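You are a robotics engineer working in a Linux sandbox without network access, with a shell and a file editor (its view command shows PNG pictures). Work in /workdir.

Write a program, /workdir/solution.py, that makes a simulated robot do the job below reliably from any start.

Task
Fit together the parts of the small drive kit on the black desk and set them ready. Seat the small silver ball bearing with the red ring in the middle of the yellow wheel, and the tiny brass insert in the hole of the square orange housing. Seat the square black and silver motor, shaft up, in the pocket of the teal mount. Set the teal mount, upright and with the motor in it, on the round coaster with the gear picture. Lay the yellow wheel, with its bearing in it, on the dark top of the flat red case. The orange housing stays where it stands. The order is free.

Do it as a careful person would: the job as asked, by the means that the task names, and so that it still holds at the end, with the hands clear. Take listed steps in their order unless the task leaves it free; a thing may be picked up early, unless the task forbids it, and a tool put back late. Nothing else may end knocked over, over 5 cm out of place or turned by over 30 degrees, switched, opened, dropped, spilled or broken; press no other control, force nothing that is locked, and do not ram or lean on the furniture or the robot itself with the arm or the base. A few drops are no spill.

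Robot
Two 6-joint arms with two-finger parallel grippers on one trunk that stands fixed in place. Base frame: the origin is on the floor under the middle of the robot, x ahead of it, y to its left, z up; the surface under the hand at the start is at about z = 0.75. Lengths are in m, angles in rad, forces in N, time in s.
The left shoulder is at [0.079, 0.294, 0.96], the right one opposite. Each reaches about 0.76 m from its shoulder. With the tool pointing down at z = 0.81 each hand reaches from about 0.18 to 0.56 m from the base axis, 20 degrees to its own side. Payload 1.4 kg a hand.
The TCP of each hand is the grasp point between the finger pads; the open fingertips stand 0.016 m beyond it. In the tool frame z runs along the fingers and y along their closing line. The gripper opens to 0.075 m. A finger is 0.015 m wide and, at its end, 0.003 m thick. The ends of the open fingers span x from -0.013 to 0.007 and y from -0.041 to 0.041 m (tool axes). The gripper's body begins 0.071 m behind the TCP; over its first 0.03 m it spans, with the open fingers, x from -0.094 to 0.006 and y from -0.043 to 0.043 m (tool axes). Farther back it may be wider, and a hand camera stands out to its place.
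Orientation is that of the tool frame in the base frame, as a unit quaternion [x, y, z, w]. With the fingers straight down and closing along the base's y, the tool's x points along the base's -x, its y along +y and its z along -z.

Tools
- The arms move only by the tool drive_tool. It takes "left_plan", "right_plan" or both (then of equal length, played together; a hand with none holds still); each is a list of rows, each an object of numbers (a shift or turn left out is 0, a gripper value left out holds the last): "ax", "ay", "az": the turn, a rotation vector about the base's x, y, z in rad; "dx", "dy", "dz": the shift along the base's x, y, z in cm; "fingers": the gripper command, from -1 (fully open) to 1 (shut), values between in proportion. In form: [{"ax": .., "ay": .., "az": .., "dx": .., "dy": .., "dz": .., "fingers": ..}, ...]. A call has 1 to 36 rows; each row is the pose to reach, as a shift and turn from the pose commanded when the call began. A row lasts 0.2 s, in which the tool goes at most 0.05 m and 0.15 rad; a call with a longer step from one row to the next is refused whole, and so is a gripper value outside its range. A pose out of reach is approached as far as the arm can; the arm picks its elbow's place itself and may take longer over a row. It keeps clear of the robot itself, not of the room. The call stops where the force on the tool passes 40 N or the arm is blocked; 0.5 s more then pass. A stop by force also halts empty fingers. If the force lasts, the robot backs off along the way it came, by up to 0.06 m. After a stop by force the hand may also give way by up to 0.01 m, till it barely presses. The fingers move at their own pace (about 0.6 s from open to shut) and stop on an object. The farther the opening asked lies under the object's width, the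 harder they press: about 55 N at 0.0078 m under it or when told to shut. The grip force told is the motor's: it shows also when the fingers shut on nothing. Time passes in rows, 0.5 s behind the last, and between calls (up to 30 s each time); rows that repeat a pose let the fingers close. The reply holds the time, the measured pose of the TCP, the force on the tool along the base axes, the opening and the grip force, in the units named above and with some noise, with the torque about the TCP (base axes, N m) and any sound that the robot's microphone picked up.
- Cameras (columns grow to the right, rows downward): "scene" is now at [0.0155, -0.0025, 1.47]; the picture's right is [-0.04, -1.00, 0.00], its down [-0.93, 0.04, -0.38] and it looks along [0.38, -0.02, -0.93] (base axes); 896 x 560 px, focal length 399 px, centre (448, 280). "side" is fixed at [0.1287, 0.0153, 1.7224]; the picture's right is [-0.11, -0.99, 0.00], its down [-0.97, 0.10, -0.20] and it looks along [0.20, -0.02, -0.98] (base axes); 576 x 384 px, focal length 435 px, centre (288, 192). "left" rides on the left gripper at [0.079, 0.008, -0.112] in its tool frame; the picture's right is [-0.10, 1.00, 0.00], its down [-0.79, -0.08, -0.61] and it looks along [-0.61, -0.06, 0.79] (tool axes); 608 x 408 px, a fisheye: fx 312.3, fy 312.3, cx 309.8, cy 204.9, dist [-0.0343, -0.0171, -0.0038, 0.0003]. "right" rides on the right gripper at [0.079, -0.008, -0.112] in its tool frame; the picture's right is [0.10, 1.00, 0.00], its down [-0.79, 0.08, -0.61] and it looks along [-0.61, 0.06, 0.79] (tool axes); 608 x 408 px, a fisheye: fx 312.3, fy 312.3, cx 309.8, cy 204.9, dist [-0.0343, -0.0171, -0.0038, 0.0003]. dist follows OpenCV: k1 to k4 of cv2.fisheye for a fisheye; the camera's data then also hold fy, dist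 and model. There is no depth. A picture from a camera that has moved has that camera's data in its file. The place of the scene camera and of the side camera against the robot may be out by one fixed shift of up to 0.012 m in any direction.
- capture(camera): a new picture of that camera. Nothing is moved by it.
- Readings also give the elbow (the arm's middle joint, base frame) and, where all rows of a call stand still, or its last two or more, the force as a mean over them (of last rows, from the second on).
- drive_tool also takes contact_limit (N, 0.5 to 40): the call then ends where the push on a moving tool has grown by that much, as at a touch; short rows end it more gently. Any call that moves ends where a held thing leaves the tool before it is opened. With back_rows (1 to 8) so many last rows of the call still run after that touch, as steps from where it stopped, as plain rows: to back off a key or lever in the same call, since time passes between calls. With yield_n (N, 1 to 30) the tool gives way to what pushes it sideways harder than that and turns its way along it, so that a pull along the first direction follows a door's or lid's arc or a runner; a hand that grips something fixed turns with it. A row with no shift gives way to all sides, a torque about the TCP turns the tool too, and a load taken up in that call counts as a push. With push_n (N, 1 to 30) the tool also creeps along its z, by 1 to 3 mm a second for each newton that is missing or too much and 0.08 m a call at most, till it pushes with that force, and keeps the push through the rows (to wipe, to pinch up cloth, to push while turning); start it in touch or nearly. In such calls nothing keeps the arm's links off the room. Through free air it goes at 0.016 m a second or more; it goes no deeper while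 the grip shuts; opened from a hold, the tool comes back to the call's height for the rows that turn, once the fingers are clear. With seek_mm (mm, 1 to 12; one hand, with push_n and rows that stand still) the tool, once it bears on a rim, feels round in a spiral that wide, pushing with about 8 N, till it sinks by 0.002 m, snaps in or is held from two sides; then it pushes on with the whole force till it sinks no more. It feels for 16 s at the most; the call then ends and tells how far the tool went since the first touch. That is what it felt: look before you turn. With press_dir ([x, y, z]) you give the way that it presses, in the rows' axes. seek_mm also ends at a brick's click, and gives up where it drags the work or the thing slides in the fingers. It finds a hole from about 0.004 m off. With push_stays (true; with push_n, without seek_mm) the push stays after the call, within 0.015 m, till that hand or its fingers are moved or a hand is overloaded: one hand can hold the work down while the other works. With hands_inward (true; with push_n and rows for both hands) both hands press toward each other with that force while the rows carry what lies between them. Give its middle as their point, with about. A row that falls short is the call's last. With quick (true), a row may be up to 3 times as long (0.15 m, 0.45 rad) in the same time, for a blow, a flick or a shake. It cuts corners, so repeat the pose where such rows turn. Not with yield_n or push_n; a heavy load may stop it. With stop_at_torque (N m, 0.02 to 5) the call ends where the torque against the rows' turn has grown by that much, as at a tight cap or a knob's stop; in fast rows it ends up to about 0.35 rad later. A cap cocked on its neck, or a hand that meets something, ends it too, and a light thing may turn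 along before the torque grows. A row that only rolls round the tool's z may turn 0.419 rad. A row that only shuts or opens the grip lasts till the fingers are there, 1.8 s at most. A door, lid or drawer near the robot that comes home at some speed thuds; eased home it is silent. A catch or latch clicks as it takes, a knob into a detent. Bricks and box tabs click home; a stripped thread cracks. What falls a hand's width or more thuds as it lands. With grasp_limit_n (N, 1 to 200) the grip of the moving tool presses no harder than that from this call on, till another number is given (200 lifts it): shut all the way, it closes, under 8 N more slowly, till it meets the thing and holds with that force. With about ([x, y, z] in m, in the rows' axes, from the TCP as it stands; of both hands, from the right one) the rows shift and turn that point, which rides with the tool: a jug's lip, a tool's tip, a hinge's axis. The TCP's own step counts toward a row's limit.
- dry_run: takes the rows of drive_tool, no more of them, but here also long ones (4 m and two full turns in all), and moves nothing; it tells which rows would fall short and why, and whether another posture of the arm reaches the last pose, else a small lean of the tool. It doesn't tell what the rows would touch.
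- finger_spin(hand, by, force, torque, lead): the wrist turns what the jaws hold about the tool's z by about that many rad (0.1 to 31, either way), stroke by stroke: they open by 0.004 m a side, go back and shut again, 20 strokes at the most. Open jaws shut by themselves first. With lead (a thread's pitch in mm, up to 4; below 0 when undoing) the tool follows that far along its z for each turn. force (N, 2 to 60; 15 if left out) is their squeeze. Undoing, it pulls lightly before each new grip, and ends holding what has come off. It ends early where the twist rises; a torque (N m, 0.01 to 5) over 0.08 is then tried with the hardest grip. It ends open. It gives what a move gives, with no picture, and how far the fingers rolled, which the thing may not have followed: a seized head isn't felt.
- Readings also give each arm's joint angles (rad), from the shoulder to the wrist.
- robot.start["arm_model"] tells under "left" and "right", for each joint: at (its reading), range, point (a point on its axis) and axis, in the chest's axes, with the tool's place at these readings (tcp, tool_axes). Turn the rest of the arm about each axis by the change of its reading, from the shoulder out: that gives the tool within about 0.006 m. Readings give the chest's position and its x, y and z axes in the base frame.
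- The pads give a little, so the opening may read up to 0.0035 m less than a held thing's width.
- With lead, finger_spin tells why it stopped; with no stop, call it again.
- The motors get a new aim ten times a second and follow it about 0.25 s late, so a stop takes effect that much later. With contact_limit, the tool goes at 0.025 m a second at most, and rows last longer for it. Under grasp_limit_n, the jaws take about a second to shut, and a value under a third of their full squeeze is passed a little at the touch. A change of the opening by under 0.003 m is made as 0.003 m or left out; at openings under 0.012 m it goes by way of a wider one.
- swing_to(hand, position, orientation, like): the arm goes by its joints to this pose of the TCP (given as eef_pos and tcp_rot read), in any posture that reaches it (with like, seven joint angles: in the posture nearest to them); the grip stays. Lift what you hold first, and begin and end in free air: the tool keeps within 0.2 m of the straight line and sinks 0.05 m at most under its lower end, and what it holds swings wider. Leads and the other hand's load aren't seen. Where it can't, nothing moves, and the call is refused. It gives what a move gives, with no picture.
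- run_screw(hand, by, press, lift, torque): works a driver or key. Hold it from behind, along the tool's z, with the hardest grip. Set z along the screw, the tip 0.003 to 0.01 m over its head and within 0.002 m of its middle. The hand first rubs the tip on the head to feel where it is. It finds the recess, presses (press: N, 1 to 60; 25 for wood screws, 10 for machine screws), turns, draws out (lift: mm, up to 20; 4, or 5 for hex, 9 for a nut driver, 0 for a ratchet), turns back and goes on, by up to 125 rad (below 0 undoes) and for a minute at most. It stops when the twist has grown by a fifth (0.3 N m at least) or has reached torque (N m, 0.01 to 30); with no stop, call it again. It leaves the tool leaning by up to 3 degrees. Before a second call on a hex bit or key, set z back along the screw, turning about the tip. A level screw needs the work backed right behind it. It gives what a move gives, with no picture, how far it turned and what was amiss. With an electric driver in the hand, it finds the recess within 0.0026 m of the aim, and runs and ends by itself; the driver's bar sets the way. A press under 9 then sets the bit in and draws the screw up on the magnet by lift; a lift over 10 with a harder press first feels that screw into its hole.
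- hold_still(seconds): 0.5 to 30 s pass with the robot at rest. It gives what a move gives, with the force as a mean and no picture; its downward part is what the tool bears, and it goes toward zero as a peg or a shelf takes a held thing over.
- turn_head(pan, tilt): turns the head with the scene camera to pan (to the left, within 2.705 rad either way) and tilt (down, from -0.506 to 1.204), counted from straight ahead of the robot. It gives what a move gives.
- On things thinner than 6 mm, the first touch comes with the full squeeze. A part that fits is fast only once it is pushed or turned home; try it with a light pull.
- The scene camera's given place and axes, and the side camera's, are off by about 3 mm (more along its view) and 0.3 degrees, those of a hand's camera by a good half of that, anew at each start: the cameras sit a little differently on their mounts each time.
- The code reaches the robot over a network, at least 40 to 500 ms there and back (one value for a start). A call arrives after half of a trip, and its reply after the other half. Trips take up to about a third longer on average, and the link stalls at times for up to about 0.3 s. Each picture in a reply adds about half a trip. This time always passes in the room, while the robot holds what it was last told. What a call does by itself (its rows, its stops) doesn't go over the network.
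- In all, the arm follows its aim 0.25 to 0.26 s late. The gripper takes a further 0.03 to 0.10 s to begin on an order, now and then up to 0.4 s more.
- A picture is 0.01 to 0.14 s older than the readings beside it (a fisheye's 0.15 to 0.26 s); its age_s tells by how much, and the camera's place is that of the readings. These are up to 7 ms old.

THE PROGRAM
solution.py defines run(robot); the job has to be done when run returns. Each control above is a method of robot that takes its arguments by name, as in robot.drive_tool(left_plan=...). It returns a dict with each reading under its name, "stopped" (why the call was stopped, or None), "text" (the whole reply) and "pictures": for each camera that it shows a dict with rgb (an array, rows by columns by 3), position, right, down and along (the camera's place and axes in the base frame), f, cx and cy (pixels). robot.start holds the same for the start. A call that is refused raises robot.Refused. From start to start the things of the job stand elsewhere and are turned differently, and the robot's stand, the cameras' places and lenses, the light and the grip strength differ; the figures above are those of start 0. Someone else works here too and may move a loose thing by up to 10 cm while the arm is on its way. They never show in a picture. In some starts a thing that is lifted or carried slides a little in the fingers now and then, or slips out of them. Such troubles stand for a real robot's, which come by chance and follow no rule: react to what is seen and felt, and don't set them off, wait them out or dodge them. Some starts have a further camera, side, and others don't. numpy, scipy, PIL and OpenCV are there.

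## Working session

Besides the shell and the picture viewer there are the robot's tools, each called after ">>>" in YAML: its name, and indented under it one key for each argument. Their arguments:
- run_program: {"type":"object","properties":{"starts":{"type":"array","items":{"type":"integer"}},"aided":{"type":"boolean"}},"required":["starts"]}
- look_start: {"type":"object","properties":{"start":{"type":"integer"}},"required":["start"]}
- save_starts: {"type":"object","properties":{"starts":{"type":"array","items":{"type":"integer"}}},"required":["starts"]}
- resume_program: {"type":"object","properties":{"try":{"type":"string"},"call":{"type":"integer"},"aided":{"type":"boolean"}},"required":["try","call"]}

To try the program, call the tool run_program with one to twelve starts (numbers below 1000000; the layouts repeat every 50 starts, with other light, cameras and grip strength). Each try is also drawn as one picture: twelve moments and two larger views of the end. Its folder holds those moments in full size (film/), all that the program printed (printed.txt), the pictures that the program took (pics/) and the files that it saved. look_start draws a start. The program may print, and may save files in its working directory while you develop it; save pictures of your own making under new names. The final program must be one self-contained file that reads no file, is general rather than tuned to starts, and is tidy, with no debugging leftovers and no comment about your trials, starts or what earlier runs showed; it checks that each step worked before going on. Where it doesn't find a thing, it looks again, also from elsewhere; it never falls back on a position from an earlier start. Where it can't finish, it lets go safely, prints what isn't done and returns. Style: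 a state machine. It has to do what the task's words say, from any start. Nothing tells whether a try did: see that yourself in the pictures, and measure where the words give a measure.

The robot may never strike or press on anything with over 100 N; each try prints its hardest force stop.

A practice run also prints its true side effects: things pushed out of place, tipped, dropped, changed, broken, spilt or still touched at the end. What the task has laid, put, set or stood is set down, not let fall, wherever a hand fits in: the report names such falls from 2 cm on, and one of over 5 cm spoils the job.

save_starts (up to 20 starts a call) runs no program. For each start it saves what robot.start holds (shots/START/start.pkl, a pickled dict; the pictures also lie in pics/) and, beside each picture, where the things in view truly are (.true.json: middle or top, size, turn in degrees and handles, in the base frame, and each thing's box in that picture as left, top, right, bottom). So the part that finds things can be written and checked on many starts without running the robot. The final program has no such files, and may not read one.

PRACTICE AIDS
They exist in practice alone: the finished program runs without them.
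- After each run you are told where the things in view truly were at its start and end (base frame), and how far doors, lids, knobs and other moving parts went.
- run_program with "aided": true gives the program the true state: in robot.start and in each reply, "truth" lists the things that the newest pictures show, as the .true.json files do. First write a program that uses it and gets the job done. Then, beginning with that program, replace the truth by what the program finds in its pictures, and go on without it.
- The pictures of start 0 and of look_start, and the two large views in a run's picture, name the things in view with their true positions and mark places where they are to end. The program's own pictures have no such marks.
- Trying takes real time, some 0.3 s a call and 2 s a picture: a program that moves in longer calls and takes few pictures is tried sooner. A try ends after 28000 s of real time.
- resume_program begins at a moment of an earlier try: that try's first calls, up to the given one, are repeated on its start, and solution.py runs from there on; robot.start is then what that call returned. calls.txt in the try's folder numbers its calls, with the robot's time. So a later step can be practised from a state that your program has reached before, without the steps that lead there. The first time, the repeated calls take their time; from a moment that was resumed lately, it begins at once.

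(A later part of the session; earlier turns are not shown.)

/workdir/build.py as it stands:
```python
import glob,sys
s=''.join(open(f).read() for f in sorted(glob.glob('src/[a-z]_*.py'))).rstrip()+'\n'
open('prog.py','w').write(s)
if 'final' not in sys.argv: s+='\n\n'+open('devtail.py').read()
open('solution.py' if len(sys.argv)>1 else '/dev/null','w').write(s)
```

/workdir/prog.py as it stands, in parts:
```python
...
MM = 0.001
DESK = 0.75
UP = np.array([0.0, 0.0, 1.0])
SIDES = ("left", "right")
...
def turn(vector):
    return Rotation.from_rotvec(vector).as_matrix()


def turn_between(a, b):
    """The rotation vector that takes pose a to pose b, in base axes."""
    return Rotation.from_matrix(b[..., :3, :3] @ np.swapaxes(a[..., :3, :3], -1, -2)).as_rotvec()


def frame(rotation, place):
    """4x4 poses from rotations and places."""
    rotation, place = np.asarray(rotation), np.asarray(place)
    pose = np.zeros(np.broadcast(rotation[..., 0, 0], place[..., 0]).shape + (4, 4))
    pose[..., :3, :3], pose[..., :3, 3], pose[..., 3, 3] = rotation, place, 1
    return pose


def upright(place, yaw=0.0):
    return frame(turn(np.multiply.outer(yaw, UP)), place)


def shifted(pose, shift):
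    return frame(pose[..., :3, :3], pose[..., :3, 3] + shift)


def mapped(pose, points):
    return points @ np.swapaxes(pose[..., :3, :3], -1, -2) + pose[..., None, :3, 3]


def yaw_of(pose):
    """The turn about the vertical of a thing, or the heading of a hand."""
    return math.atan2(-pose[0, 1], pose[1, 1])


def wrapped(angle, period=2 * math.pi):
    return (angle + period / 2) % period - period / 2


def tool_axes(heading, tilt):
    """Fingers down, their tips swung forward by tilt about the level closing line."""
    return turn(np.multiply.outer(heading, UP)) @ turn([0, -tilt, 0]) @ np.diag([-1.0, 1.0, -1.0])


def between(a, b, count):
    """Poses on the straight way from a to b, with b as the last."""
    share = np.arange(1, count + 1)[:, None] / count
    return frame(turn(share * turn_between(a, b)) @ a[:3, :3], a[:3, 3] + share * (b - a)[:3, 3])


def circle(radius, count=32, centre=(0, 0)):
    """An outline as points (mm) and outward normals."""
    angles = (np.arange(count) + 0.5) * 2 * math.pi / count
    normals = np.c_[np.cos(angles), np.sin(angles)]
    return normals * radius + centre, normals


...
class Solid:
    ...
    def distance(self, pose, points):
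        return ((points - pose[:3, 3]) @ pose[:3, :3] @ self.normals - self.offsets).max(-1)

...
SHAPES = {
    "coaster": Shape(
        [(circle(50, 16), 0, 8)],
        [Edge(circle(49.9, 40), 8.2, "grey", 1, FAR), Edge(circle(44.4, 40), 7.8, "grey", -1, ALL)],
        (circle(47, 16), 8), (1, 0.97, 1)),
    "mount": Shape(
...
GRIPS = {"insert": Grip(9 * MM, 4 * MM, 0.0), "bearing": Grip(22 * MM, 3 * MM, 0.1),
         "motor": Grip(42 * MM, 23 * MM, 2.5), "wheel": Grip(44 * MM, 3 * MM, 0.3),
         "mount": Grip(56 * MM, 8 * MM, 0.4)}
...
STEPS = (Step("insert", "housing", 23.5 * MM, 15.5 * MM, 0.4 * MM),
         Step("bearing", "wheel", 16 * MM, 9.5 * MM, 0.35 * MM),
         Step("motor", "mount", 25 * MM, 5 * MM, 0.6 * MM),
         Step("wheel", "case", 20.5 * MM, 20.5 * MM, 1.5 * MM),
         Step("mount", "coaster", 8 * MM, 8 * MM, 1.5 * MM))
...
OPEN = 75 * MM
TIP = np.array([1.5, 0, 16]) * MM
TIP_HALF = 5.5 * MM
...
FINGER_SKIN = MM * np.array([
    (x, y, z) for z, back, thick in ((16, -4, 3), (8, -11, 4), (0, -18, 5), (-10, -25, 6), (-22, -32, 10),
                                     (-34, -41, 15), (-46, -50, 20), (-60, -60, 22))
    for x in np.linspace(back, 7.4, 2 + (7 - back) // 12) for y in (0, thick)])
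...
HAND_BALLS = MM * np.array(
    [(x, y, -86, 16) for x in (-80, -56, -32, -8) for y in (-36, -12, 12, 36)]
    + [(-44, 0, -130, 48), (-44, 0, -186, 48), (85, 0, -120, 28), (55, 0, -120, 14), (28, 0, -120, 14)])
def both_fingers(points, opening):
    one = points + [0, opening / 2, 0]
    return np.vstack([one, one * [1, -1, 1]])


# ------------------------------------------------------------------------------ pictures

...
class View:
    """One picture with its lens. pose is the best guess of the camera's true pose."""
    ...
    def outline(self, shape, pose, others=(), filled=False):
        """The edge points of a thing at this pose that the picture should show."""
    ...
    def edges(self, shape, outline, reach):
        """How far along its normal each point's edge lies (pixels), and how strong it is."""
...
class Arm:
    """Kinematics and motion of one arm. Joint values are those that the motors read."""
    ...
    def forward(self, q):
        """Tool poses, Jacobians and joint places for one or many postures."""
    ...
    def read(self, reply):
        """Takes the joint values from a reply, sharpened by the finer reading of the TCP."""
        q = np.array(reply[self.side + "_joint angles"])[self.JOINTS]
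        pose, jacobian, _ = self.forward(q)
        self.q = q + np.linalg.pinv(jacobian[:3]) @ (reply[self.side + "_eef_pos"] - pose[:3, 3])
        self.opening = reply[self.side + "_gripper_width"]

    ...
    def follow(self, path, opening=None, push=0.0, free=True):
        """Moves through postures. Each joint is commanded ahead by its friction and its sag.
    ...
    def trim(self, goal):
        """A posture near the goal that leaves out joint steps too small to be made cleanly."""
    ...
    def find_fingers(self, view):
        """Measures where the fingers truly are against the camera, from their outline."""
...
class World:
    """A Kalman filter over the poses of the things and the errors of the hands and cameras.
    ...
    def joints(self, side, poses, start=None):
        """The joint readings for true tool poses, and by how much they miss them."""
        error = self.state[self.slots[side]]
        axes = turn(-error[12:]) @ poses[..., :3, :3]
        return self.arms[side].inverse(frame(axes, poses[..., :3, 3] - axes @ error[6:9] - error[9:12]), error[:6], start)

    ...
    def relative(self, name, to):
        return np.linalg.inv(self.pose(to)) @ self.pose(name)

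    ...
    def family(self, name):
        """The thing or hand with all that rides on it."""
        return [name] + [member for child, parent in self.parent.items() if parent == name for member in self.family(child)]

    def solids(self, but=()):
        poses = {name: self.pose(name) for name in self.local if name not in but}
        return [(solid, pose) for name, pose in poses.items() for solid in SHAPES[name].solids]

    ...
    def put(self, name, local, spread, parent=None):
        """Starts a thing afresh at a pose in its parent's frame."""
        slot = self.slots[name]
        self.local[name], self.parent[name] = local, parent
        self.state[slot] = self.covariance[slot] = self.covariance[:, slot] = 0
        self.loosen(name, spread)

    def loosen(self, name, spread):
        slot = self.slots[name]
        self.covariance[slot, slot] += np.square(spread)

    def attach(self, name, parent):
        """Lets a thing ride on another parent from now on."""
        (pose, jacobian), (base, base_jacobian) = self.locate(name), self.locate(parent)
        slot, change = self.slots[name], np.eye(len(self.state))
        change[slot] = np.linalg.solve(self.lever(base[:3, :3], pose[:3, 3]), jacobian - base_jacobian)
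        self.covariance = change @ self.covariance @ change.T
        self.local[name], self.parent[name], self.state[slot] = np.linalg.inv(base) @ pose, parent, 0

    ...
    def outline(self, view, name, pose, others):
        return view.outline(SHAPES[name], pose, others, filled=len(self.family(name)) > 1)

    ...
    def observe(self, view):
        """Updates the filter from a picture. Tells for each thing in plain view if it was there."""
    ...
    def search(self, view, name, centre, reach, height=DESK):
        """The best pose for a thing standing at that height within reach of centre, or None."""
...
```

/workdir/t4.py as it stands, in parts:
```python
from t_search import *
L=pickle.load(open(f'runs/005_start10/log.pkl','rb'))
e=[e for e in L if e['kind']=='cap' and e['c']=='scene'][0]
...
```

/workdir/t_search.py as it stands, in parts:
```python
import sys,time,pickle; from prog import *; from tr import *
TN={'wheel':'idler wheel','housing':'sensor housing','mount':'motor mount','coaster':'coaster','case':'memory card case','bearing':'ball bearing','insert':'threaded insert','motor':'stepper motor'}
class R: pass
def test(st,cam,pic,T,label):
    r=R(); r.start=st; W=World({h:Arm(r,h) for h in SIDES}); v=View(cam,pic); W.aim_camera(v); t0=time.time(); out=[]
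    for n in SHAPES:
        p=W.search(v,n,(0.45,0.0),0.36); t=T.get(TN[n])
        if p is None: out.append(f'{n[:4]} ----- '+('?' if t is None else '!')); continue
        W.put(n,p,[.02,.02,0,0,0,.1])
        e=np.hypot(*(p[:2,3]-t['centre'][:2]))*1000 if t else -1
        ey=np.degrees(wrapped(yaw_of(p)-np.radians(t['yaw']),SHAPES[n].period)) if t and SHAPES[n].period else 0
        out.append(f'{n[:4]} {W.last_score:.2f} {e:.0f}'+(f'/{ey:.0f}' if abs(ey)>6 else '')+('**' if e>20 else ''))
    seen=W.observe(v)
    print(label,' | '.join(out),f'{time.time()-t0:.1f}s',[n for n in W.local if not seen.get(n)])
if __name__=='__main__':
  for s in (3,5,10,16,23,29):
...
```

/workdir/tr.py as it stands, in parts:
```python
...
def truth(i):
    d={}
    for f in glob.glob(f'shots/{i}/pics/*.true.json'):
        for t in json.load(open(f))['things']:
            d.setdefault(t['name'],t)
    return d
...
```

```bash
cd /workdir && cat > src/f_plan.py <<'E'
# ------------------------------------------------------------------------------ planning

Plan = namedtuple("Plan", "cost side tilt pick place")


class Planner:
    """Chooses hands, tilts, headings and ways that are in reach and clear of everything."""

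    TILTS = np.radians([0, 8, 15, 20, 25, 30, 34, 38, -10, -20])
    HEADINGS = np.radians(np.arange(-180, 180, 15))
    PLATE_FRONT, PLATE_TOP = 0.16, 0.93
    HEADROOM = DESK + 0.08

    def __init__(self, world):
        self.world = world
        self.back = math.inf

    def grasp(self, side, foot, heading, tilt, tips):
        """Tool poses that grip an upright part with the lowest fingertip corner tips over its foot."""
        axes = tool_axes(heading, tilt)
        tip = foot + UP * (tips + TIP_HALF * abs(math.sin(tilt)))
        return frame(axes, tip - axes @ (TIP + self.world.arms[side].finger_shift))

    def clearance(self, side, q, poses, opening, but, load=None):
        """The least gap between the hand with its load and the things, the desk and the robot."""
        arm = self.world.arms[side]
        points = mapped(poses, both_fingers(FINGER_SKIN, opening) + arm.finger_shift)
        if load is not None:
            points = np.concatenate([points, load], 1)
        balls = np.concatenate([mapped(poses, HAND_BALLS[:, :3]), arm.forward(q)[2][:, 3:5]], 1)
        radii = np.r_[HAND_BALLS[:, 3], 0.05, 0.04]
        x, z = balls[..., 0], balls[..., 2]
        room = np.minimum.reduce([z - DESK, np.maximum(x - self.PLATE_FRONT, z - self.PLATE_TOP),
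                                  np.maximum(self.back - x, self.HEADROOM - z)])
        gap = (room - radii).min(1)
        points, radii = np.concatenate([points, balls], 1), np.r_[np.zeros(points.shape[1]), radii]
        for solid, pose in self.world.solids(but):
            gap = np.minimum(gap, (solid.distance(pose, points) - radii).min(1))
        return gap

    def costs(self, side, poses, opening, but, load=None):
        """How awkward each pose is; inf where it is out of reach or in collision."""
        arm = self.world.arms[side]
        q, miss = self.world.joints(side, poses)
        margin = np.minimum(q - arm.low, arm.high - q).min(1)
        gap = self.clearance(side, q, poses, opening, but, load)
        cost = (10 * np.maximum(0, 0.15 - margin) + 100 * np.maximum(0, 12 * MM - gap)
                + 0.05 * q[:, 5] ** 2 + 0.3 * np.maximum(0, 1 - q[:, 2]) ** 2)
        return np.where((miss < 0.5 * MM) & (margin > 0.02) & (gap > 1.5 * MM), cost, np.inf)

    def pick_costs(self, side, part, headings, tilt):
        grip, foot = GRIPS[part], self.world.pose(part)[:3, 3]
        poses = self.grasp(side, foot, headings, tilt, grip.tips)
        return np.maximum(*(self.costs(side, shifted(poses, rise * UP), approach_opening(part), ())
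                            for rise in (0, 35 * MM)))

    def place_costs(self, side, step, headings, tilt, twist):
        """twist is the part's yaw less the hand's heading."""
        grip, host = GRIPS[step.part], self.world.pose(step.host)[:3, 3]
        but, costs = self.world.family(step.part) + [step.host], []
        for height in (release_height(step), step.mouth + 15 * MM):
            foot = host + UP * height
            load = mapped(upright(foot, headings + twist), SHAPES[step.part].base)
            costs.append(self.costs(side, self.grasp(side, foot, headings, tilt, grip.tips),
                                    release_opening(step.part), but, load))
        return np.maximum(*costs)

    def place_headings(self, step, twist):
        if step.seat < step.mouth and SHAPES[step.part].period:
            return yaw_of(self.world.pose(step.host)) - twist + np.arange(4) * math.pi / 2
        return self.HEADINGS

    def plan(self, step):
        """The least awkward way to do a step, or None."""
        yaw, best = yaw_of(self.world.pose(step.part)), Plan(math.inf, *[None] * 4)
        picks = yaw + np.arange(4) * math.pi / 2 if SHAPES[step.part].period else self.HEADINGS
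        for tilt in self.TILTS:
            for side in SIDES:
                if abs(tilt) >= best.cost:
                    continue
                pick_costs = self.pick_costs(side, step.part, picks, tilt)
                for k in np.argsort(pick_costs)[:2 if SHAPES[step.part].period else 1]:
                    if pick_costs[k] + abs(tilt) < best.cost:
                        places = self.place_headings(step, yaw - picks[k])
                        costs = self.place_costs(side, step, places, tilt, yaw - picks[k]) + pick_costs[k] + abs(tilt)
                        if costs.min() < best.cost:
                            best = Plan(costs.min(), side, tilt, picks[k], places[costs.argmin()])
        return best if best.side else None

    def route(self, side, part, goal):
        """A low, clear way for the held part to the tool pose goal, as a list of corners, or None."""
        arm, start = self.world.arms[side], self.world.pose(side)
        load, but = mapped(self.world.relative(part, side), SHAPES[part].base), self.world.family(part)
        across = np.cross(UP, (goal - start)[:3, 3])
        across /= np.linalg.norm(across) + 1e-9
        swing = wrapped(yaw_of(goal) - yaw_of(start))
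        if abs(swing) > 1.5 and swing * (self.world.joints(side, goal)[0][5] - arm.q[5]) < 0:
            swing -= math.copysign(2 * math.pi, swing)
        for rise in np.array([0, 8, 16, 30, 45]) * MM:
            end = shifted(goal, rise * UP)
            begin = shifted(start, (end - start)[2, 3] * UP)
            for aside in (0, 0.05, -0.05, 0.1, -0.1):
                middle = frame(turn(swing / 2 * UP) @ begin[:3, :3], (begin + end)[:3, 3] / 2 + aside * across)
                poses = np.vstack([between(begin, middle, 14), between(middle, end, 14)])
                q, miss = self.world.joints(side, poses)
                gap = self.clearance(side, q, poses, arm.opening, but, mapped(poses, load))
                if miss.max() < 3 * MM and gap.min() > 7 * MM:
                    return [begin, middle, end]
        return None


def approach_opening(part):
    return min(OPEN, GRIPS[part].width + 20 * MM)


def release_opening(part):
    return GRIPS[part].width + 12 * MM


def release_height(step):
    """The height of the part's foot in its host when it is seated or the fingertips are down."""
    return max(step.seat, step.mouth - GRIPS[step.part].tips)


E
cat > src/g_job.py <<'E'
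# ------------------------------------------------------------------------------- the job

class Job:
    """The state machine. Each state is a method that returns the next state."""

    PARK = {"left": (0.25, 0.42, 0.98), "right": (0.25, -0.42, 0.98)}
    WORK_CENTRE, WORK_REACH = (0.45, 0.0), 0.36
    FOUND = (4 * MM, 4 * MM, 0, 0, 0, 0.08)
    TRIES = 8

    def __init__(self, robot):
        self.robot = robot
        self.arms = {side: Arm(robot, side) for side in SIDES}
        self.world = World(self.arms)
        self.planner = Planner(self.world)
        self.todo = list(STEPS)
        self.tries = {step: 0 for step in STEPS}
        self.step = self.plan = self.arm = self.view = None
        self.parked = set()

    def run(self):
        state = self.begin
        while state:
            try:
                state = state()
            except Stopped:
                state = self.recover

    # Seeing.

    def look(self, camera=None, picture=None):
        """Takes in a picture; tells for each thing in plain view whether it is where it was."""
        camera = camera or self.arm.side
        self.view = View(camera, picture or self.robot.capture(camera=camera)["pictures"][camera])
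        if camera in SIDES:
            self.view.opening = self.arms[camera].opening
            if len(self.world.family(camera)) == 1:
                self.arms[camera].find_fingers(self.view)
        for name in self.world.local:
            self.world.loosen(name, (0.1 * MM, 0.1 * MM, 0, 0, 0, 0.002))
        return self.world.observe(self.view)

    def find(self, name, centre, reach):
        """Searches the last picture for a thing standing on the desk."""
        pose = self.world.search(self.view, name, centre, reach)
        if pose is not None:
            self.world.put(name, pose, self.FOUND)
        return pose is not None

    def held(self):
        return self.world.parent.get(self.step.part) == self.arm.side

    # Moving.

    def hand(self):
        return self.world.pose(self.arm.side)

    def travel(self, arm, goal, opening=None):
        """A free move above all the things, straight in the joints."""
        target = self.world.joints(arm.side, goal)[0]
        count = 3 + math.ceil(np.abs(target - arm.q).max() / 0.09)
        share = (1 - np.cos(np.arange(1, count + 1) / count * math.pi)) / 2
        arm.follow(arm.q + share[:, None] * (target - arm.q), opening)
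        self.parked.discard(arm.side)

    def glide(self, *corners, pace=15 * MM):
        """A move along straight lines that starts and ends gently."""
        corners = [self.hand(), *corners]
        lengths = [np.linalg.norm((b - a)[:3, 3]) + 0.15 * np.linalg.norm(turn_between(a, b)) for a, b in zip(corners, corners[1:])]
        poses = np.vstack([between(a, b, 1 + int(length / (0.5 * MM))) for a, b, length in zip(corners, corners[1:], lengths)])
        count = 2 + math.ceil(sum(lengths) / pace)
        share = (1 - np.cos(np.arange(1, count + 1) / count * math.pi)) / 2
        path = self.world.joints(self.arm.side, poses[np.rint(share * (len(poses) - 1)).astype(int)], self.arm.q)[0]
        self.arm.follow(path)

    def off(self, goal):
        """How far the fingertips are from those of a goal: sideways, in height and in angle."""
        hand = self.hand()
        error = mapped(goal, TIP)[0] - mapped(hand, TIP)[0]
        return np.hypot(*error[:2]), abs(error[2]), np.linalg.norm(turn_between(hand, goal))

    def steer(self, goal, play):
        """Brings the fingertips to a goal, correcting by the readings."""
        arm = self.arm
        target = self.world.joints(arm.side, goal, arm.q)[0]
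        goal = self.world.hand(arm.side, target)
        for _ in range(6):
            aside, height, angle = self.off(goal)
            if aside < play and height < max(play, 0.6 * MM) and angle < 0.025:
                return
            if max(aside, height) > 8 * MM or angle > 0.1:
                self.glide(goal)
            else:
                step = arm.trim(target) - arm.q
                if not step.any():
                    return
                arm.follow([arm.q + 0.6 * step, arm.q + step])

    def rise(self, height):
        """Goes straight up until the fingertips are that high over the desk."""
        hand = self.hand()
        lack = DESK + height - mapped(hand, TIP)[0, 2]
        if lack > 0:
            self.glide(shifted(hand, lack * UP))

    def park(self):
        for side in set(SIDES) - self.parked:
            self.arm = self.arms[side]
            self.rise(85 * MM)
            self.travel(self.arm, frame(tool_axes(0, 0), self.PARK[side]))
            self.parked.add(side)

    def over_part(self, height):
        """The pose that grips the part, raised by height."""
        part, heading = self.world.pose(self.step.part), self.plan.pick
        if SHAPES[self.step.part].period:
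            heading += wrapped(yaw_of(part) - heading, math.pi / 2)
        return self.planner.grasp(self.arm.side, part[:3, 3] + height * UP, heading, self.plan.tilt, GRIPS[self.step.part].tips)

    def over_host(self, height):
        """The tool pose that holds the part upright with its foot that high in the host."""
        step, host = self.step, self.world.pose(self.step.host)
        yaw = self.plan.place + yaw_of(self.world.pose(step.part)) - yaw_of(self.hand())
        if step.seat < step.mouth and SHAPES[step.part].period:
            yaw += wrapped(yaw_of(host) - yaw, math.pi / 2)
        return upright(host[:3, 3] + height * UP, yaw) @ self.world.relative(self.arm.side, step.part)

    # States.

    def begin(self):
        self.robot.turn_head(pan=0.0, tilt=1.05)
        return self.survey

    def survey(self):
        """With the hands out of the way, finds whatever is new or has been moved."""
        self.park()
        sight = self.look("scene")
        loose = [name for name in SHAPES if not sight.get(name) and self.world.parent.get(name) is None]
        for name in loose:
            self.world.local.pop(name, None)
        found = [self.find(name, self.WORK_CENTRE, self.WORK_REACH) for name in loose]
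        if any(found):
            self.world.observe(self.view)
        if not all(found):
            return self.give_up
        if self.planner.back == math.inf:
            self.planner.back = max(self.world.pose(name)[0, 3] for name in SHAPES) + 0.045
            for side in SIDES:
                self.look(side, self.robot.start["pictures"][side])
        return self.choose

    def choose(self):
        """Takes the first step whose turn has come and that a hand can do."""
        if not self.todo:
            return self.finish
        for step in self.todo:
            if self.tries[step] < self.TRIES and all(other.host != step.part for other in self.todo):
                self.step, self.plan = step, self.planner.plan(step)
                if self.plan:
                    self.tries[step] += 1
                    self.arm = self.arms[self.plan.side]
                    return self.approach
        return self.give_up

    def approach(self):
        """Comes down on the part, picture by picture."""
        part, grip = self.step.part, GRIPS[self.step.part]
        self.travel(self.arm, self.over_part(85 * MM - grip.tips), approach_opening(part))
        top = SHAPES[part].top - grip.tips
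        for height, play in ((top + 30 * MM, 3 * MM), (top + 5 * MM, 1 * MM), (0, 0.6 * MM)):
            if not self.look().get(part):
                return self.survey
            self.steer(self.over_part(height), play)
        for _ in range(3):
            if not self.look().get(part):
                return self.survey
            aside, height, _ = self.off(self.over_part(0))
            if aside < 1.2 * MM and height < 0.8 * MM:
                break
            self.steer(self.over_part(0), 0.6 * MM)
        return self.grasp

    def grasp(self):
        """Shuts the fingers and notes how the part sits in them."""
        part, arm = self.step.part, self.arm
        arm.grip(0)
        if not -4.5 * MM < arm.opening - GRIPS[part].width < 2 * MM:
            arm.grip(approach_opening(part))
            return self.survey
        self.world.loosen(part, (1 * MM, 1 * MM, 0, 0, 0, 0.03))
        self.look()
        self.world.attach(part, arm.side)
        self.world.loosen(part, [0.15 * MM] * 3 + [0.01] * 3)
        arm.load = sum(GRIPS[name].weight for name in self.world.family(part))
        return self.carry

    def carry(self):
        step = self.step
        self.glide(shifted(self.hand(), 14 * MM * UP), pace=6 * MM)
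        self.look()
        route = self.planner.route(self.arm.side, step.part, self.over_host(step.mouth + 13 * MM))
        if route is None:
            return self.give_up
        self.steer(route[0], 2 * MM)
        self.glide(*route[1:])
        return self.align

    def align(self):
        step = self.step
        for gap, play in ((8 * MM, 1 * MM), (3 * MM, step.play)):
            if not self.look().get(step.host):
                return self.give_up
            self.steer(self.over_host(step.mouth + gap), play)
        for _ in range(5):
            self.look()
            goal = self.over_host(step.mouth + 2.5 * MM)
            if self.off(goal)[0] < 1.2 * step.play:
                break
            self.steer(goal, 0.8 * step.play)
        return self.lower

    def lower(self):
        step, arm = self.step, self.arm
        hand, goal = self.hand(), self.over_host(release_height(step))
        down = shifted(hand, (goal - hand)[2, 3] * UP)
        count = 2 + int((hand - goal)[2, 3] / (2 * MM))
        path = self.world.joints(arm.side, between(hand, down, count), arm.q)[0]
        arm.follow(path, free=False)
        self.look()
        arm.follow([path[-1]] * 2, push=[1 + arm.load / 2, 2 + arm.load], free=False)
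        self.look()
        return self.release

    def release(self):
        step, arm = self.step, self.arm
        arm.load = 0.0
        arm.follow([arm.q] * 3, release_opening(step.part), free=False)
        local = self.world.relative(step.part, step.host)
        self.world.put(step.part, upright([*local[:2, 3], step.seat], yaw_of(local)),
                       (0.7 * MM, 0.7 * MM, 2 * MM, 0.03, 0.03, 0.03), step.host)
        self.glide(shifted(self.hand(), 20 * MM * UP), pace=8 * MM)
        self.look()
        self.todo.remove(step)
        return self.survey

    def recover(self):
        return self.give_up

    def give_up(self):
        for step in self.todo:
            print(f"Not done: the {step.part} is not on or in the {step.host}.")
        return None

    def finish(self):
        print("The kit is fitted together and set ready.")
        return None


def run(robot):
    Job(robot).run()
E
cat > devtail.py <<'E'
import pickle as _pk, traceback as _tb, time as _time
_run = run
class _Rec:
    def __init__(s, robot):
        s._r = robot; s.start = robot.start; s.Refused = robot.Refused; s._log = [('start', {}, s._strip(robot.start))]
    def _strip(s, o):
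        o = dict(o)
        if o.get('pictures'): o['pictures'] = {c: dict(p, rgb=cv2.imencode('.png', p['rgb'])[1]) for c, p in o['pictures'].items()}
        return o
    def __getattr__(s, n):
        def f(**kw):
            try: o = getattr(s._r, n)(**kw)
            except s._r.Refused as e:
                s._log.append((n, kw, {'refused': str(e)})); raise
            s._log.append((n, kw, s._strip(o))); return o
        return f
def run(robot):
    r = _Rec(robot)
    try: _run(r)
    except Exception: _tb.print_exc()
    finally: _pk.dump(r._log, open('log.pkl', 'wb'))
E
cat > replay.py <<'E'
"""replay.py RUNDIR [verbosity] [from call] [to call]: replays a logged run through the run's own solution.py (or --new: prog.py)"""
import sys,pickle,cv2,numpy as np,types,time
np.set_printoptions(precision=1,suppress=True,linewidth=220)
TN={'wheel':'idler wheel','housing':'sensor housing','mount':'motor mount','coaster':'coaster','case':'memory card case','bearing':'ball bearing','insert':'threaded insert','motor':'stepper motor'}
class End(BaseException): pass
class Fake:
    class Refused(Exception): pass
    def __init__(s,d):
        s.log=pickle.load(open(d+'/log.pkl','rb')); s.k=0; s.truth={}; s.start=s.un(s.log[0][2]); s.last=s.start; s.stop=10**9; s.hook=None
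    def un(s,o):
        o=dict(o)
        if o.get('pictures'): o['pictures']={c:dict(p,rgb=cv2.imdecode(p['rgb'],1)) for c,p in o['pictures'].items()}
        for t in o.get('truth',[]): s.truth[t['name']]=t
        return o
    def __getattr__(s,n):
        def f(**kw):
            s.k+=1
            if s.k>=len(s.log) or s.k>s.stop: raise End()
            m,_,o=s.log[s.k]
            if m!=n: print('DIVERGED',s.k,m,n); raise End()
            if 'refused' in o: print('REFUSED',o['refused']); raise s.Refused(o['refused'])
            if n!='capture': s.last=o
            if o.get('stopped'): print('   STOPPED',s.k,o['stopped'])
            return s.un(o)
        return f
def module(d,new=False):
    src=open('prog.py' if new else d+'/solution.py').read().split('import pickle as _pk')[0]
    M=types.ModuleType('M'); sys.modules['M']=M; exec(compile(src,'prog.py' if new else d+'/solution.py','exec'),M.__dict__); return M
def overlay(M,W,v,z=2):
    im=cv2.resize(v.rgb[...,::-1].astype(np.uint8),None,fx=z,fy=z,interpolation=cv2.INTER_CUBIC)
    for n in W.local:
        o=W.outline(v,n,W.pose(n),W.solids([n]))
        if len(o.index)<2: continue
        off,st=v.edges(M.SHAPES[n],o,2)
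        for u,a,b in zip(o.pixels,off,st): cv2.circle(im,tuple(np.rint(((u+.5)*z-.5)*8).astype(int)),9,(0,255,0) if b>0 and abs(a)<.8 else (255,0,255),-1,cv2.LINE_AA,3)
    return im
def replay(d,verb=1,a=0,b=10**9,new=False,onlook=None):
    M=module(d,new); F=Fake(d); F.stop=b; J=M.Job(F); W=J.world
    def say(l,*x):
        if verb>=l and F.k>=a: print(*x)
    import inspect,re
    src=open('prog.py' if new else d+'/solution.py').read(); states=re.findall(r'    def (\w+)\(self\)',src.split('# States.')[1].split('\ndef run')[0])
    for n in states:
        def wrap(n,f):
            def g():
                say(0,f'[{F.k} t={F.last["clock"]:.0f}] {n}',J.step.part if J.step else '',(J.plan.side,*np.degrees([J.plan.tilt,J.plan.pick,J.plan.place]).round().tolist(),round(float(J.plan.cost),2)) if n=='approach' else '')
                return f()
            g.__name__=n
            return g
        setattr(J,n,wrap(n,getattr(J,n)))
    look=J.look
    def lk(*x,**k):
        s=look(*x,**k); t=f'   {F.k} {J.view.camera[:5]} '+' '.join((n[:3] if ok else '!'+n[:3].upper()) for n,ok in s.items())
        if J.step and J.view.camera in M.SIDES and J.step.part in W.local and J.step.host in W.local:
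            p,h=J.step.part,J.step.host; sd=J.view.camera; H=W.pose(sd); tip=M.mapped(H,M.TIP+J.arms[sd].finger_shift)[0]
            Rh=M.turn(M.yaw_of(H)*M.UP)
            if W.parent[p]==sd or W.parent[p]==h:
                L=W.relative(p,sd); P=W.pose(p); t+=f' | part-host {(P[:3,3]-W.pose(h)[:3,3])@Rh*1000} lean {np.degrees(P[:3,2]@Rh)[:2]}'
                if W.parent[p]==sd: t+=f' inhand {(L[:3,3]-J.arms[sd].finger_shift)*1000} w {J.arms[sd].opening*1000:.1f}'
                if TN[p] in F.truth and TN[h] in F.truth: t+=f' TRUE {(np.array(F.truth[TN[p]]["centre"])-[*F.truth[TN[h]]["centre"][:2],.75])@Rh*1000}'
            else: t+=f' | tip-part {(tip-W.pose(p)[:3,3])@Rh*1000} fs {J.arms[sd].finger_shift*1000}'
        say(1,t)
        if onlook and F.k>=a: onlook(M,J,F,s)
        return s
    J.look=lk
    for arm in J.arms.values():
        def wrap(arm,f):
            def g(path,*x,**k):
                p0=arm.forward(arm.q)[0]; f(path,*x,**k); e=arm.forward(arm.q)[0]; g=arm.forward(np.array(path[-1]))[0]
                say(2,f'      {F.k} mv{len(path)} d{(g-p0)[:3,3]*1000} err{(M.mapped(e,M.TIP)-M.mapped(g,M.TIP))[0]*1000} dq{(np.array(path[-1])-arm.q)*1000} F{np.array(F.last.get(arm.side+"_mean force",[0]))}'+('' if k.get('free',True) else ' contact'))
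            return g
        arm.follow=wrap(arm,arm.follow)
    try: J.run()
    except End: pass
    return M,J,F
if __name__=='__main__':
    A=[x for x in sys.argv[1:] if x!='--new']
    replay(A[0],*map(int,A[1:]),new='--new' in sys.argv)
E
export OMP_NUM_THREADS=1 OPENBLAS_NUM_THREADS=1; python build.py dev && cat > t6.py <<'E'
from prog import *; from tr import *; from t_search import TN,R; import time,sys
for i in range(40):
    r=R(); r.start=start(i); J=Job(r); T=truth(i); W=J.world
    if any(TN[n] not in T for n in SHAPES if n!='insert'): print(i,'missing'); continue
    for n in SHAPES:
        if TN[n] in T: W.put(n,upright([*T[TN[n]]['centre'][:2],.75],np.radians(T[TN[n]]['yaw'])),[0]*6)
    J.planner.back=max(W.pose(n)[0,3] for n in W.local)+.045; out=[]; t0=time.time()
    for s in STEPS:
        if s.part not in W.local: out.append(' '*22); continue
        p=J.planner.plan(s)
        out.append(f'{s.part[:3]} '+(f'{p.side[0]} {np.degrees(p.tilt):3.0f} {np.degrees(wrapped(p.pick)):4.0f} {np.degrees(wrapped(p.place)):4.0f} {p.cost:.1f}' if p else 'NONE             '))
        W.put(s.part,upright([0,0,s.seat]),[0]*6,s.host)
    print(i,' | '.join(out),f'{time.time()-t0:.1f}s')
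E
timeout 550 python t6.py
```

```text
0 ins l   0  -30  -15 0.2 | bea l   0  -30  -30 0.2 | mot r   0   51   -7 0.2 | whe l  34  -45    0 0.8 | mou r   0   83  120 0.5 2.1s
1                        | bea l   0  -15  -15 0.2 | mot r   0  111   57 0.3 | whe l  34  -45    0 0.8 | mou r   0  -33  135 0.5 1.5s
2                        | bea l   0   45  -30 0.2 | mot r   8   58    2 0.5 | whe l  34  -15    0 0.8 | mou r  25   92   15 0.8 2.4s
3 ins l   0  -30  -30 0.2 | bea l   0    0  -45 0.2 | mot r   0   11   82 0.2 | whe l  34  -90    0 0.8 | mou r   0   -8   45 0.3 1.7s
4 ins l   0  -15 -135 0.3 | bea l   0  -15  -30 0.2 | mot r   8    1   70 0.4 | whe l  34  -30    0 0.8 | mou r  30   70   30 0.8 2.7s
5 ins l  20  -30  -45 0.5 | bea l   0    0  -30 0.2 | mot r   0    9   -4 0.2 | whe l  34  -45    0 0.8 | mou r  30   -4   30 0.8 3.1s
6 ins l   0  -30  -45 0.1 | bea l   0  -15  -30 0.2 | mot r   0   57   79 0.2 | whe l  34  -60    0 0.8 | mou r   0   79   30 0.3 1.6s
7                        | bea l   0  -15  -45 0.2 | mot r   0    6   79 0.2 | whe l  34  -75    0 0.8 | mou l   0 -101  -45 0.3 1.4s
8 ins l   0  -60  -45 0.2 | bea l   0  -15  -15 0.2 | mot r   0   17   32 0.2 | whe l  34  -15    0 0.8 | mou l   0   32 -120 0.5 1.5s
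9 ins l   0   60  -30 0.3 | bea l   0  -15  -45 0.2 | mot r   0   46   43 0.2 | whe l  34  -90    0 0.8 | mou r   0  -47   75 0.4 1.6s
10 ins l   0  -60  -30 0.2 | bea l   0   30  -30 0.2 | mot r   0   55   31 0.2 | whe l  34  -45    0 0.8 | mou r   0  121  -75 0.5 2.1s
11                        | bea l   0  -60  -15 0.2 | mot r   0   69   74 0.2 | whe l  34    0    0 0.8 | mou r   0  -16  135 0.5 1.5s
12 ins l   0  -30    0 0.2 | bea r   0   15   45 0.2 | mot r   0    2   -9 0.2 | whe l  34  -60    0 0.8 | mou r  30   81    0 0.8 3.3s
13 ins l  25    0  -60 0.6 | bea l   0  -15  -30 0.2 | mot r   0   32  115 0.2 | whe l  34  -15    0 0.8 | mou l   0  -65  -15 0.3 2.1s
14 ins l   0  -45  -30 0.2 | bea l   0    0  -45 0.2 | mot r   0    6   23 0.2 | whe l  34  -45    0 0.8 | mou r  20   23   30 0.6 2.3s
15 ins l   0  -60  -45 0.2 | bea l   0 -105  -30 0.3 | mot r   0   26  -25 0.3 | whe l  34  -15    0 0.8 | mou r  25   65   30 0.8 2.6s
16 ins l   0  -15  -45 0.2 | bea l   0  -30  -30 0.2 | mot r   0  118   52 0.3 | whe l  34  -45    0 0.8 | mou r   0   52  120 0.4 2.0s
17 ins l   0  -15  -45 0.1 | bea l   0    0  -30 0.2 | mot r   0   19   50 0.2 | whe l  34  -60    0 0.8 | mou l   0  -40 -105 0.3 1.6s
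18                        | bea l   8    0  -15 0.3 | mot r   0  -24   -3 0.2 | whe l  34    0    0 0.8 | mou r   0   -3  -75 0.5 1.9s
19 ins r   0   75   45 0.2 | bea l   0 -135  -30 0.3 | mot r   0   64   -7 0.2 | whe l  38  -15  -15 0.8 | mou r  25   83   30 0.8 2.6s
20 ins l   0  -90  -30 0.2 | bea l   0   90  -15 0.4 | mot r   0  -40   36 0.3 | whe l -10  -15 -120 0.5 | mou l  34  -54    0 0.9 2.5s
21 ins l   0  -15  -75 0.2 | bea l  30    0  -30 0.7 | mot r   0   25   71 0.2 | whe l  34  -30    0 0.8 | mou r  25   71   15 0.7 3.1s
22 ins l   0   30  -30 0.2 | bea l  20  -15  -30 0.5 | mot r   0   54   73 0.2 | whe l  34  -15    0 0.8 | mou r  25   73    0 0.8 3.7s
23 ins l   0  -75  -45 0.2 | bea l   0  -30  -30 0.2 | mot r   0  102   70 0.3 | whe l  34  -30    0 0.8 | mou r  25  -20    0 0.7 2.5s
24 ins r   0   45   45 0.1 | bea l   0   15  -30 0.2 | mot r   0   41   26 0.2 | whe l  34  -15    0 0.8 | mou r  20   26   30 0.7 2.2s
25 ins l   0  -30  -45 0.2 | bea l   0  -30  -15 0.2 | mot r   0   40   10 0.2 | whe l  34  -15    0 0.8 | mou l  20   10  -30 0.7 2.2s
26                        | bea l   0  -30  -15 0.2 | mot r   0  -79   30 0.4 | whe l  34  -15    0 0.8 | mou l  34  -60  -30 0.9 2.8s
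27 ins l   0 -135  -30 0.3 | bea l  20   15  -15 0.6 | mot r   0   62   51 0.2 | whe l  34  -30    0 0.8 | mou r  20  -39   30 0.7 2.9s
28                        | bea l   0 -105  -30 0.3 | mot r   0   -1   73 0.3 | whe l  34  -15    0 0.8 | mou r  30  -17   30 0.8 2.7s
29 ins l   0  -15  -30 0.2 | bea l   0  -15  -30 0.2 | mot r   0  -23   44 0.2 | whe l  34  -45    0 0.8 | mou r   0  -46    0 0.4 1.8s
30 ins l   0  -30  -45 0.1 | bea l   0  -45  -45 0.2 | mot r   0    2   32 0.2 | whe l  34  -60    0 0.8 | mou r   0   32   30 0.3 1.7s
31 ins l   0  -15  -45 0.1 | bea l   0  -15  -15 0.2 | mot r   0   46   16 0.2 | whe l  34  -30    0 0.8 | mou r   0  106   75 0.4 1.6s
32 ins l   0  -90  -30 0.2 | bea l   0  -30  -30 0.2 | mot r   0   27   85 0.2 | whe l  34  -30    0 0.8 | mou r  20   -5   30 0.7 2.3s
33                        | bea l   0  -45  -30 0.2 | mot r   0  101   64 0.3 | whe l  34  -60    0 0.8 | mou r   0  -26   45 0.3 1.5s
34 ins r   0   45   45 0.2 | bea l   0  -15  -45 0.2 | mot r   0   -6   68 0.2 | whe l  34  -60    0 0.8 | mou r   0   68   30 0.3 1.8s
35 ins l   0  -30  -30 0.2 | bea l   0  -30  -30 0.2 | mot r   0   51   17 0.2 | whe l  34  -15    0 0.8 | mou r  20   17   30 0.6 2.5s
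36                        | bea l   0   30  -30 0.2 | mot r   8   33   28 0.4 | whe l  34  -60    0 0.8 | mou l   0   28  -30 0.3 1.6s
37                        | bea r  15   45   45 0.5 | mot r   0  -25   56 0.3 | whe l  34  -45    0 0.8 | mou r  25   56   30 0.7 2.8s
38                        | bea l   0   30  -30 0.2 | mot r  15  -12  -28 0.5 | whe l  34  -45    0 0.8 | mou r  25   62   15 0.8 2.3s
39 ins l   0 -105  -30 0.3 | bea l   0  -15  -45 0.2 | mot r   0   46   48 0.2 | whe l  34  -75    0 0.8 | mou r   0   48   30 0.3 2.1s
```

>>> run_program:
  starts: [0,6]
  aided: true

```text
start 0: the program ran to its end; ended at 317 s after 244 calls; force stops 0; side effects: none; picture: runs/007_start0/film.png
truly, at the start (base frame, m): ball bearing middle [0.307, 0.181, 0.753], turned -134.0 degrees; idler wheel middle [0.394, 0.058, 0.758], turned -68.0 degrees; threaded insert middle [0.384, -0.027, 0.754], turned 162.0 degrees; sensor housing middle [0.429, 0.165, 0.762], turned -29.0 degrees; stepper motor middle [0.264, -0.134, 0.78], turned -129.0 degrees; motor mount middle [0.402, -0.131, 0.762], turned -97.0 degrees; coaster middle [0.5, -0.02, 0.754], turned 0.0 degrees; memory card case middle [0.54, 0.12, 0.76], turned 102.0 degrees; mouse mat middle [0.432, 0.42, 0.751], turned -48.0 degrees; computer mouse middle [0.47, 0.46, 0.771], turned -40.0 degrees; moon lamp middle [0.685, -0.135, 0.893], turned -60.0 degrees; marker pen middle [0.678, 0.077, 0.845], turned 0.0 degrees; marker pen middle [0.678, 0.043, 0.835], turned 0.0 degrees; marker pen middle [0.712, 0.077, 0.85], turned 0.0 degrees; upright monitor power button middle [0.72, 0.208, 0.809], slid to -0.0 (shut 0.0, open 0.002); pen cup middle [0.695, 0.06, 0.802], turned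 0.0 degrees
truly, at the end (base frame, m): ball bearing middle [0.54, 0.123, 0.786], turned -102.0 degrees; idler wheel middle [0.54, 0.122, 0.778], turned -23.0 degrees; threaded insert middle [0.429, 0.165, 0.775], turned -149.0 degrees; sensor housing middle [0.429, 0.165, 0.762], turned -29.0 degrees; stepper motor middle [0.497, -0.021, 0.793], turned -150.0 degrees; motor mount middle [0.497, -0.021, 0.77], turned -59.0 degrees; coaster middle [0.5, -0.02, 0.754], turned 0.0 degrees; memory card case middle [0.54, 0.12, 0.76], turned 102.0 degrees; mouse mat middle [0.432, 0.42, 0.751], turned -48.0 degrees; computer mouse middle [0.47, 0.46, 0.771], turned -40.0 degrees; small printer print head middle [0.51, -0.505, 0.778], slid to 0.0 (shut -0.135, open 0.005); small printer arm middle [0.531, -0.51, 0.777], slid to -0.0003 (shut -0.112, open 0.08); keyboard enter key middle [0.242, 0.708, 0.772], slid to -0.0 (shut 0.0, open 0.002); keyboard escape key middle [0.268, 0.738, 0.772], slid to -0.0 (shut 0.0, open 0.002); wide monitor power button middle [0.597, 0.571, 0.924], slid to -0.0 (shut 0.0, open 0.002); round sign middle [0.45, -0.435, 0.626], turned -90.0 degrees
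truly, parts that move: upright monitor power button slides from 0 (shut) to 2 (open) mm: -0 at the start, -0 to -0 on the way, -0 at the end; wide monitor power button slides from 0 (shut) to 2 (open) mm: -0 at the start, -0 to -0 on the way, -0 at the end; keyboard space key slides from 0 (shut) to 2 (open) mm: -0 at the start, -0 to -0 on the way, -0 at the end; small printer print head slides from -135 (shut) to 5 (open) mm: 0 at the start, 0 to 0 on the way, 0 at the end; small printer arm slides from -112 (shut) to 80 (open) mm: -0.3 at the start, -0.3 to -0.3 on the way, -0.3 at the end; small printer bed slides from -10 (shut) to 120 (open) mm: -0 at the start, -0 to -0 on the way, -0 at the end; keyboard enter key slides from 0 (shut) to 2 (open) mm: -0 at the start, -0 to -0 on the way, -0 at the end; keyboard escape key slides from 0 (shut) to 2 (open) mm: -0 at the start, -0 to -0 on the way, -0 at the end
The kit is fitted together and set ready.

start 6: the program ran to its end; ended at 299 s after 244 calls; force stops 0; side effects: none; picture: runs/007_start6/film.png
truly, at the start (base frame, m): ball bearing middle [0.429, 0.172, 0.753], turned 110.0 degrees; idler wheel middle [0.295, 0.176, 0.758], turned -106.0 degrees; threaded insert middle [0.37, 0.093, 0.754], turned 73.0 degrees; sensor housing middle [0.293, 0.075, 0.762], turned -137.0 degrees; stepper motor middle [0.282, -0.188, 0.78], turned 147.0 degrees; motor mount middle [0.289, -0.078, 0.762], turned -101.0 degrees; coaster middle [0.42, -0.056, 0.754], turned 54.0 degrees; memory card case middle [0.535, 0.133, 0.76], turned 51.0 degrees; mouse mat middle [0.432, 0.42, 0.751], turned -48.0 degrees; computer mouse middle [0.47, 0.46, 0.771], turned -40.0 degrees; marker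 pen middle [0.678, 0.077, 0.845], turned 0.0 degrees; marker pen middle [0.678, 0.043, 0.835], turned 0.0 degrees; marker pen middle [0.712, 0.077, 0.85], turned 0.0 degrees; upright monitor power button middle [0.72, 0.208, 0.809], slid to -0.0 (shut 0.0, open 0.002); pen cup middle [0.695, 0.06, 0.802], turned 0.0 degrees; marker pen middle [0.712, 0.043, 0.84], turned 0.0 degrees
truly, at the end (base frame, m): ball bearing middle [0.535, 0.135, 0.788], turned 157.0 degrees; idler wheel middle [0.532, 0.135, 0.778], turned -46.0 degrees; threaded insert middle [0.293, 0.075, 0.775], turned 72.0 degrees; sensor housing middle [0.293, 0.075, 0.762], turned -137.0 degrees; stepper motor middle [0.422, -0.055, 0.793], turned 119.0 degrees; motor mount middle [0.42, -0.056, 0.77], turned -151.0 degrees; coaster middle [0.42, -0.056, 0.754], turned 54.0 degrees; memory card case middle [0.535, 0.133, 0.76], turned 51.0 degrees; mouse mat middle [0.432, 0.42, 0.751], turned -48.0 degrees; computer mouse middle [0.47, 0.46, 0.771], turned -40.0 degrees; small printer print head middle [0.51, -0.505, 0.778], slid to 0.0 (shut -0.135, open 0.005); keyboard enter key middle [0.242, 0.708, 0.772], slid to -0.0 (shut 0.0, open 0.002); small printer arm middle [0.531, -0.51, 0.777], slid to -0.0003 (shut -0.112, open 0.08); wide monitor power button middle [0.597, 0.571, 0.924], slid to -0.0 (shut 0.0, open 0.002); keyboard escape key middle [0.268, 0.738, 0.772], slid to -0.0 (shut 0.0, open 0.002); round sign middle [0.45, -0.435, 0.626], turned -90.0 degrees
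truly, parts that move: upright monitor power button slides from 0 (shut) to 2 (open) mm: -0 at the start, -0 to -0 on the way, -0 at the end; keyboard enter key slides from 0 (shut) to 2 (open) mm: -0 at the start, -0 to -0 on the way, -0 at the end; wide monitor power button slides from 0 (shut) to 2 (open) mm: -0 at the start, -0 to -0 on the way, -0 at the end; keyboard escape key slides from 0 (shut) to 2 (open) mm: -0 at the start, -0 to -0 on the way, -0 at the end; moon lamp power button slides from 0 (shut) to 2 (open) mm: -0 at the start, -0 to -0 on the way, -0 at the end; small printer print head slides from -135 (shut) to 5 (open) mm: 0 at the start, 0 to 0 on the way, 0 at the end; small printer arm slides from -112 (shut) to 80 (open) mm: -0.3 at the start, -0.3 to -0.3 on the way, -0.3 at the end; small printer bed slides from -10 (shut) to 120 (open) mm: -0 at the start, -0 to -0 on the way, -0 at the end
The kit is fitted together and set ready.
```

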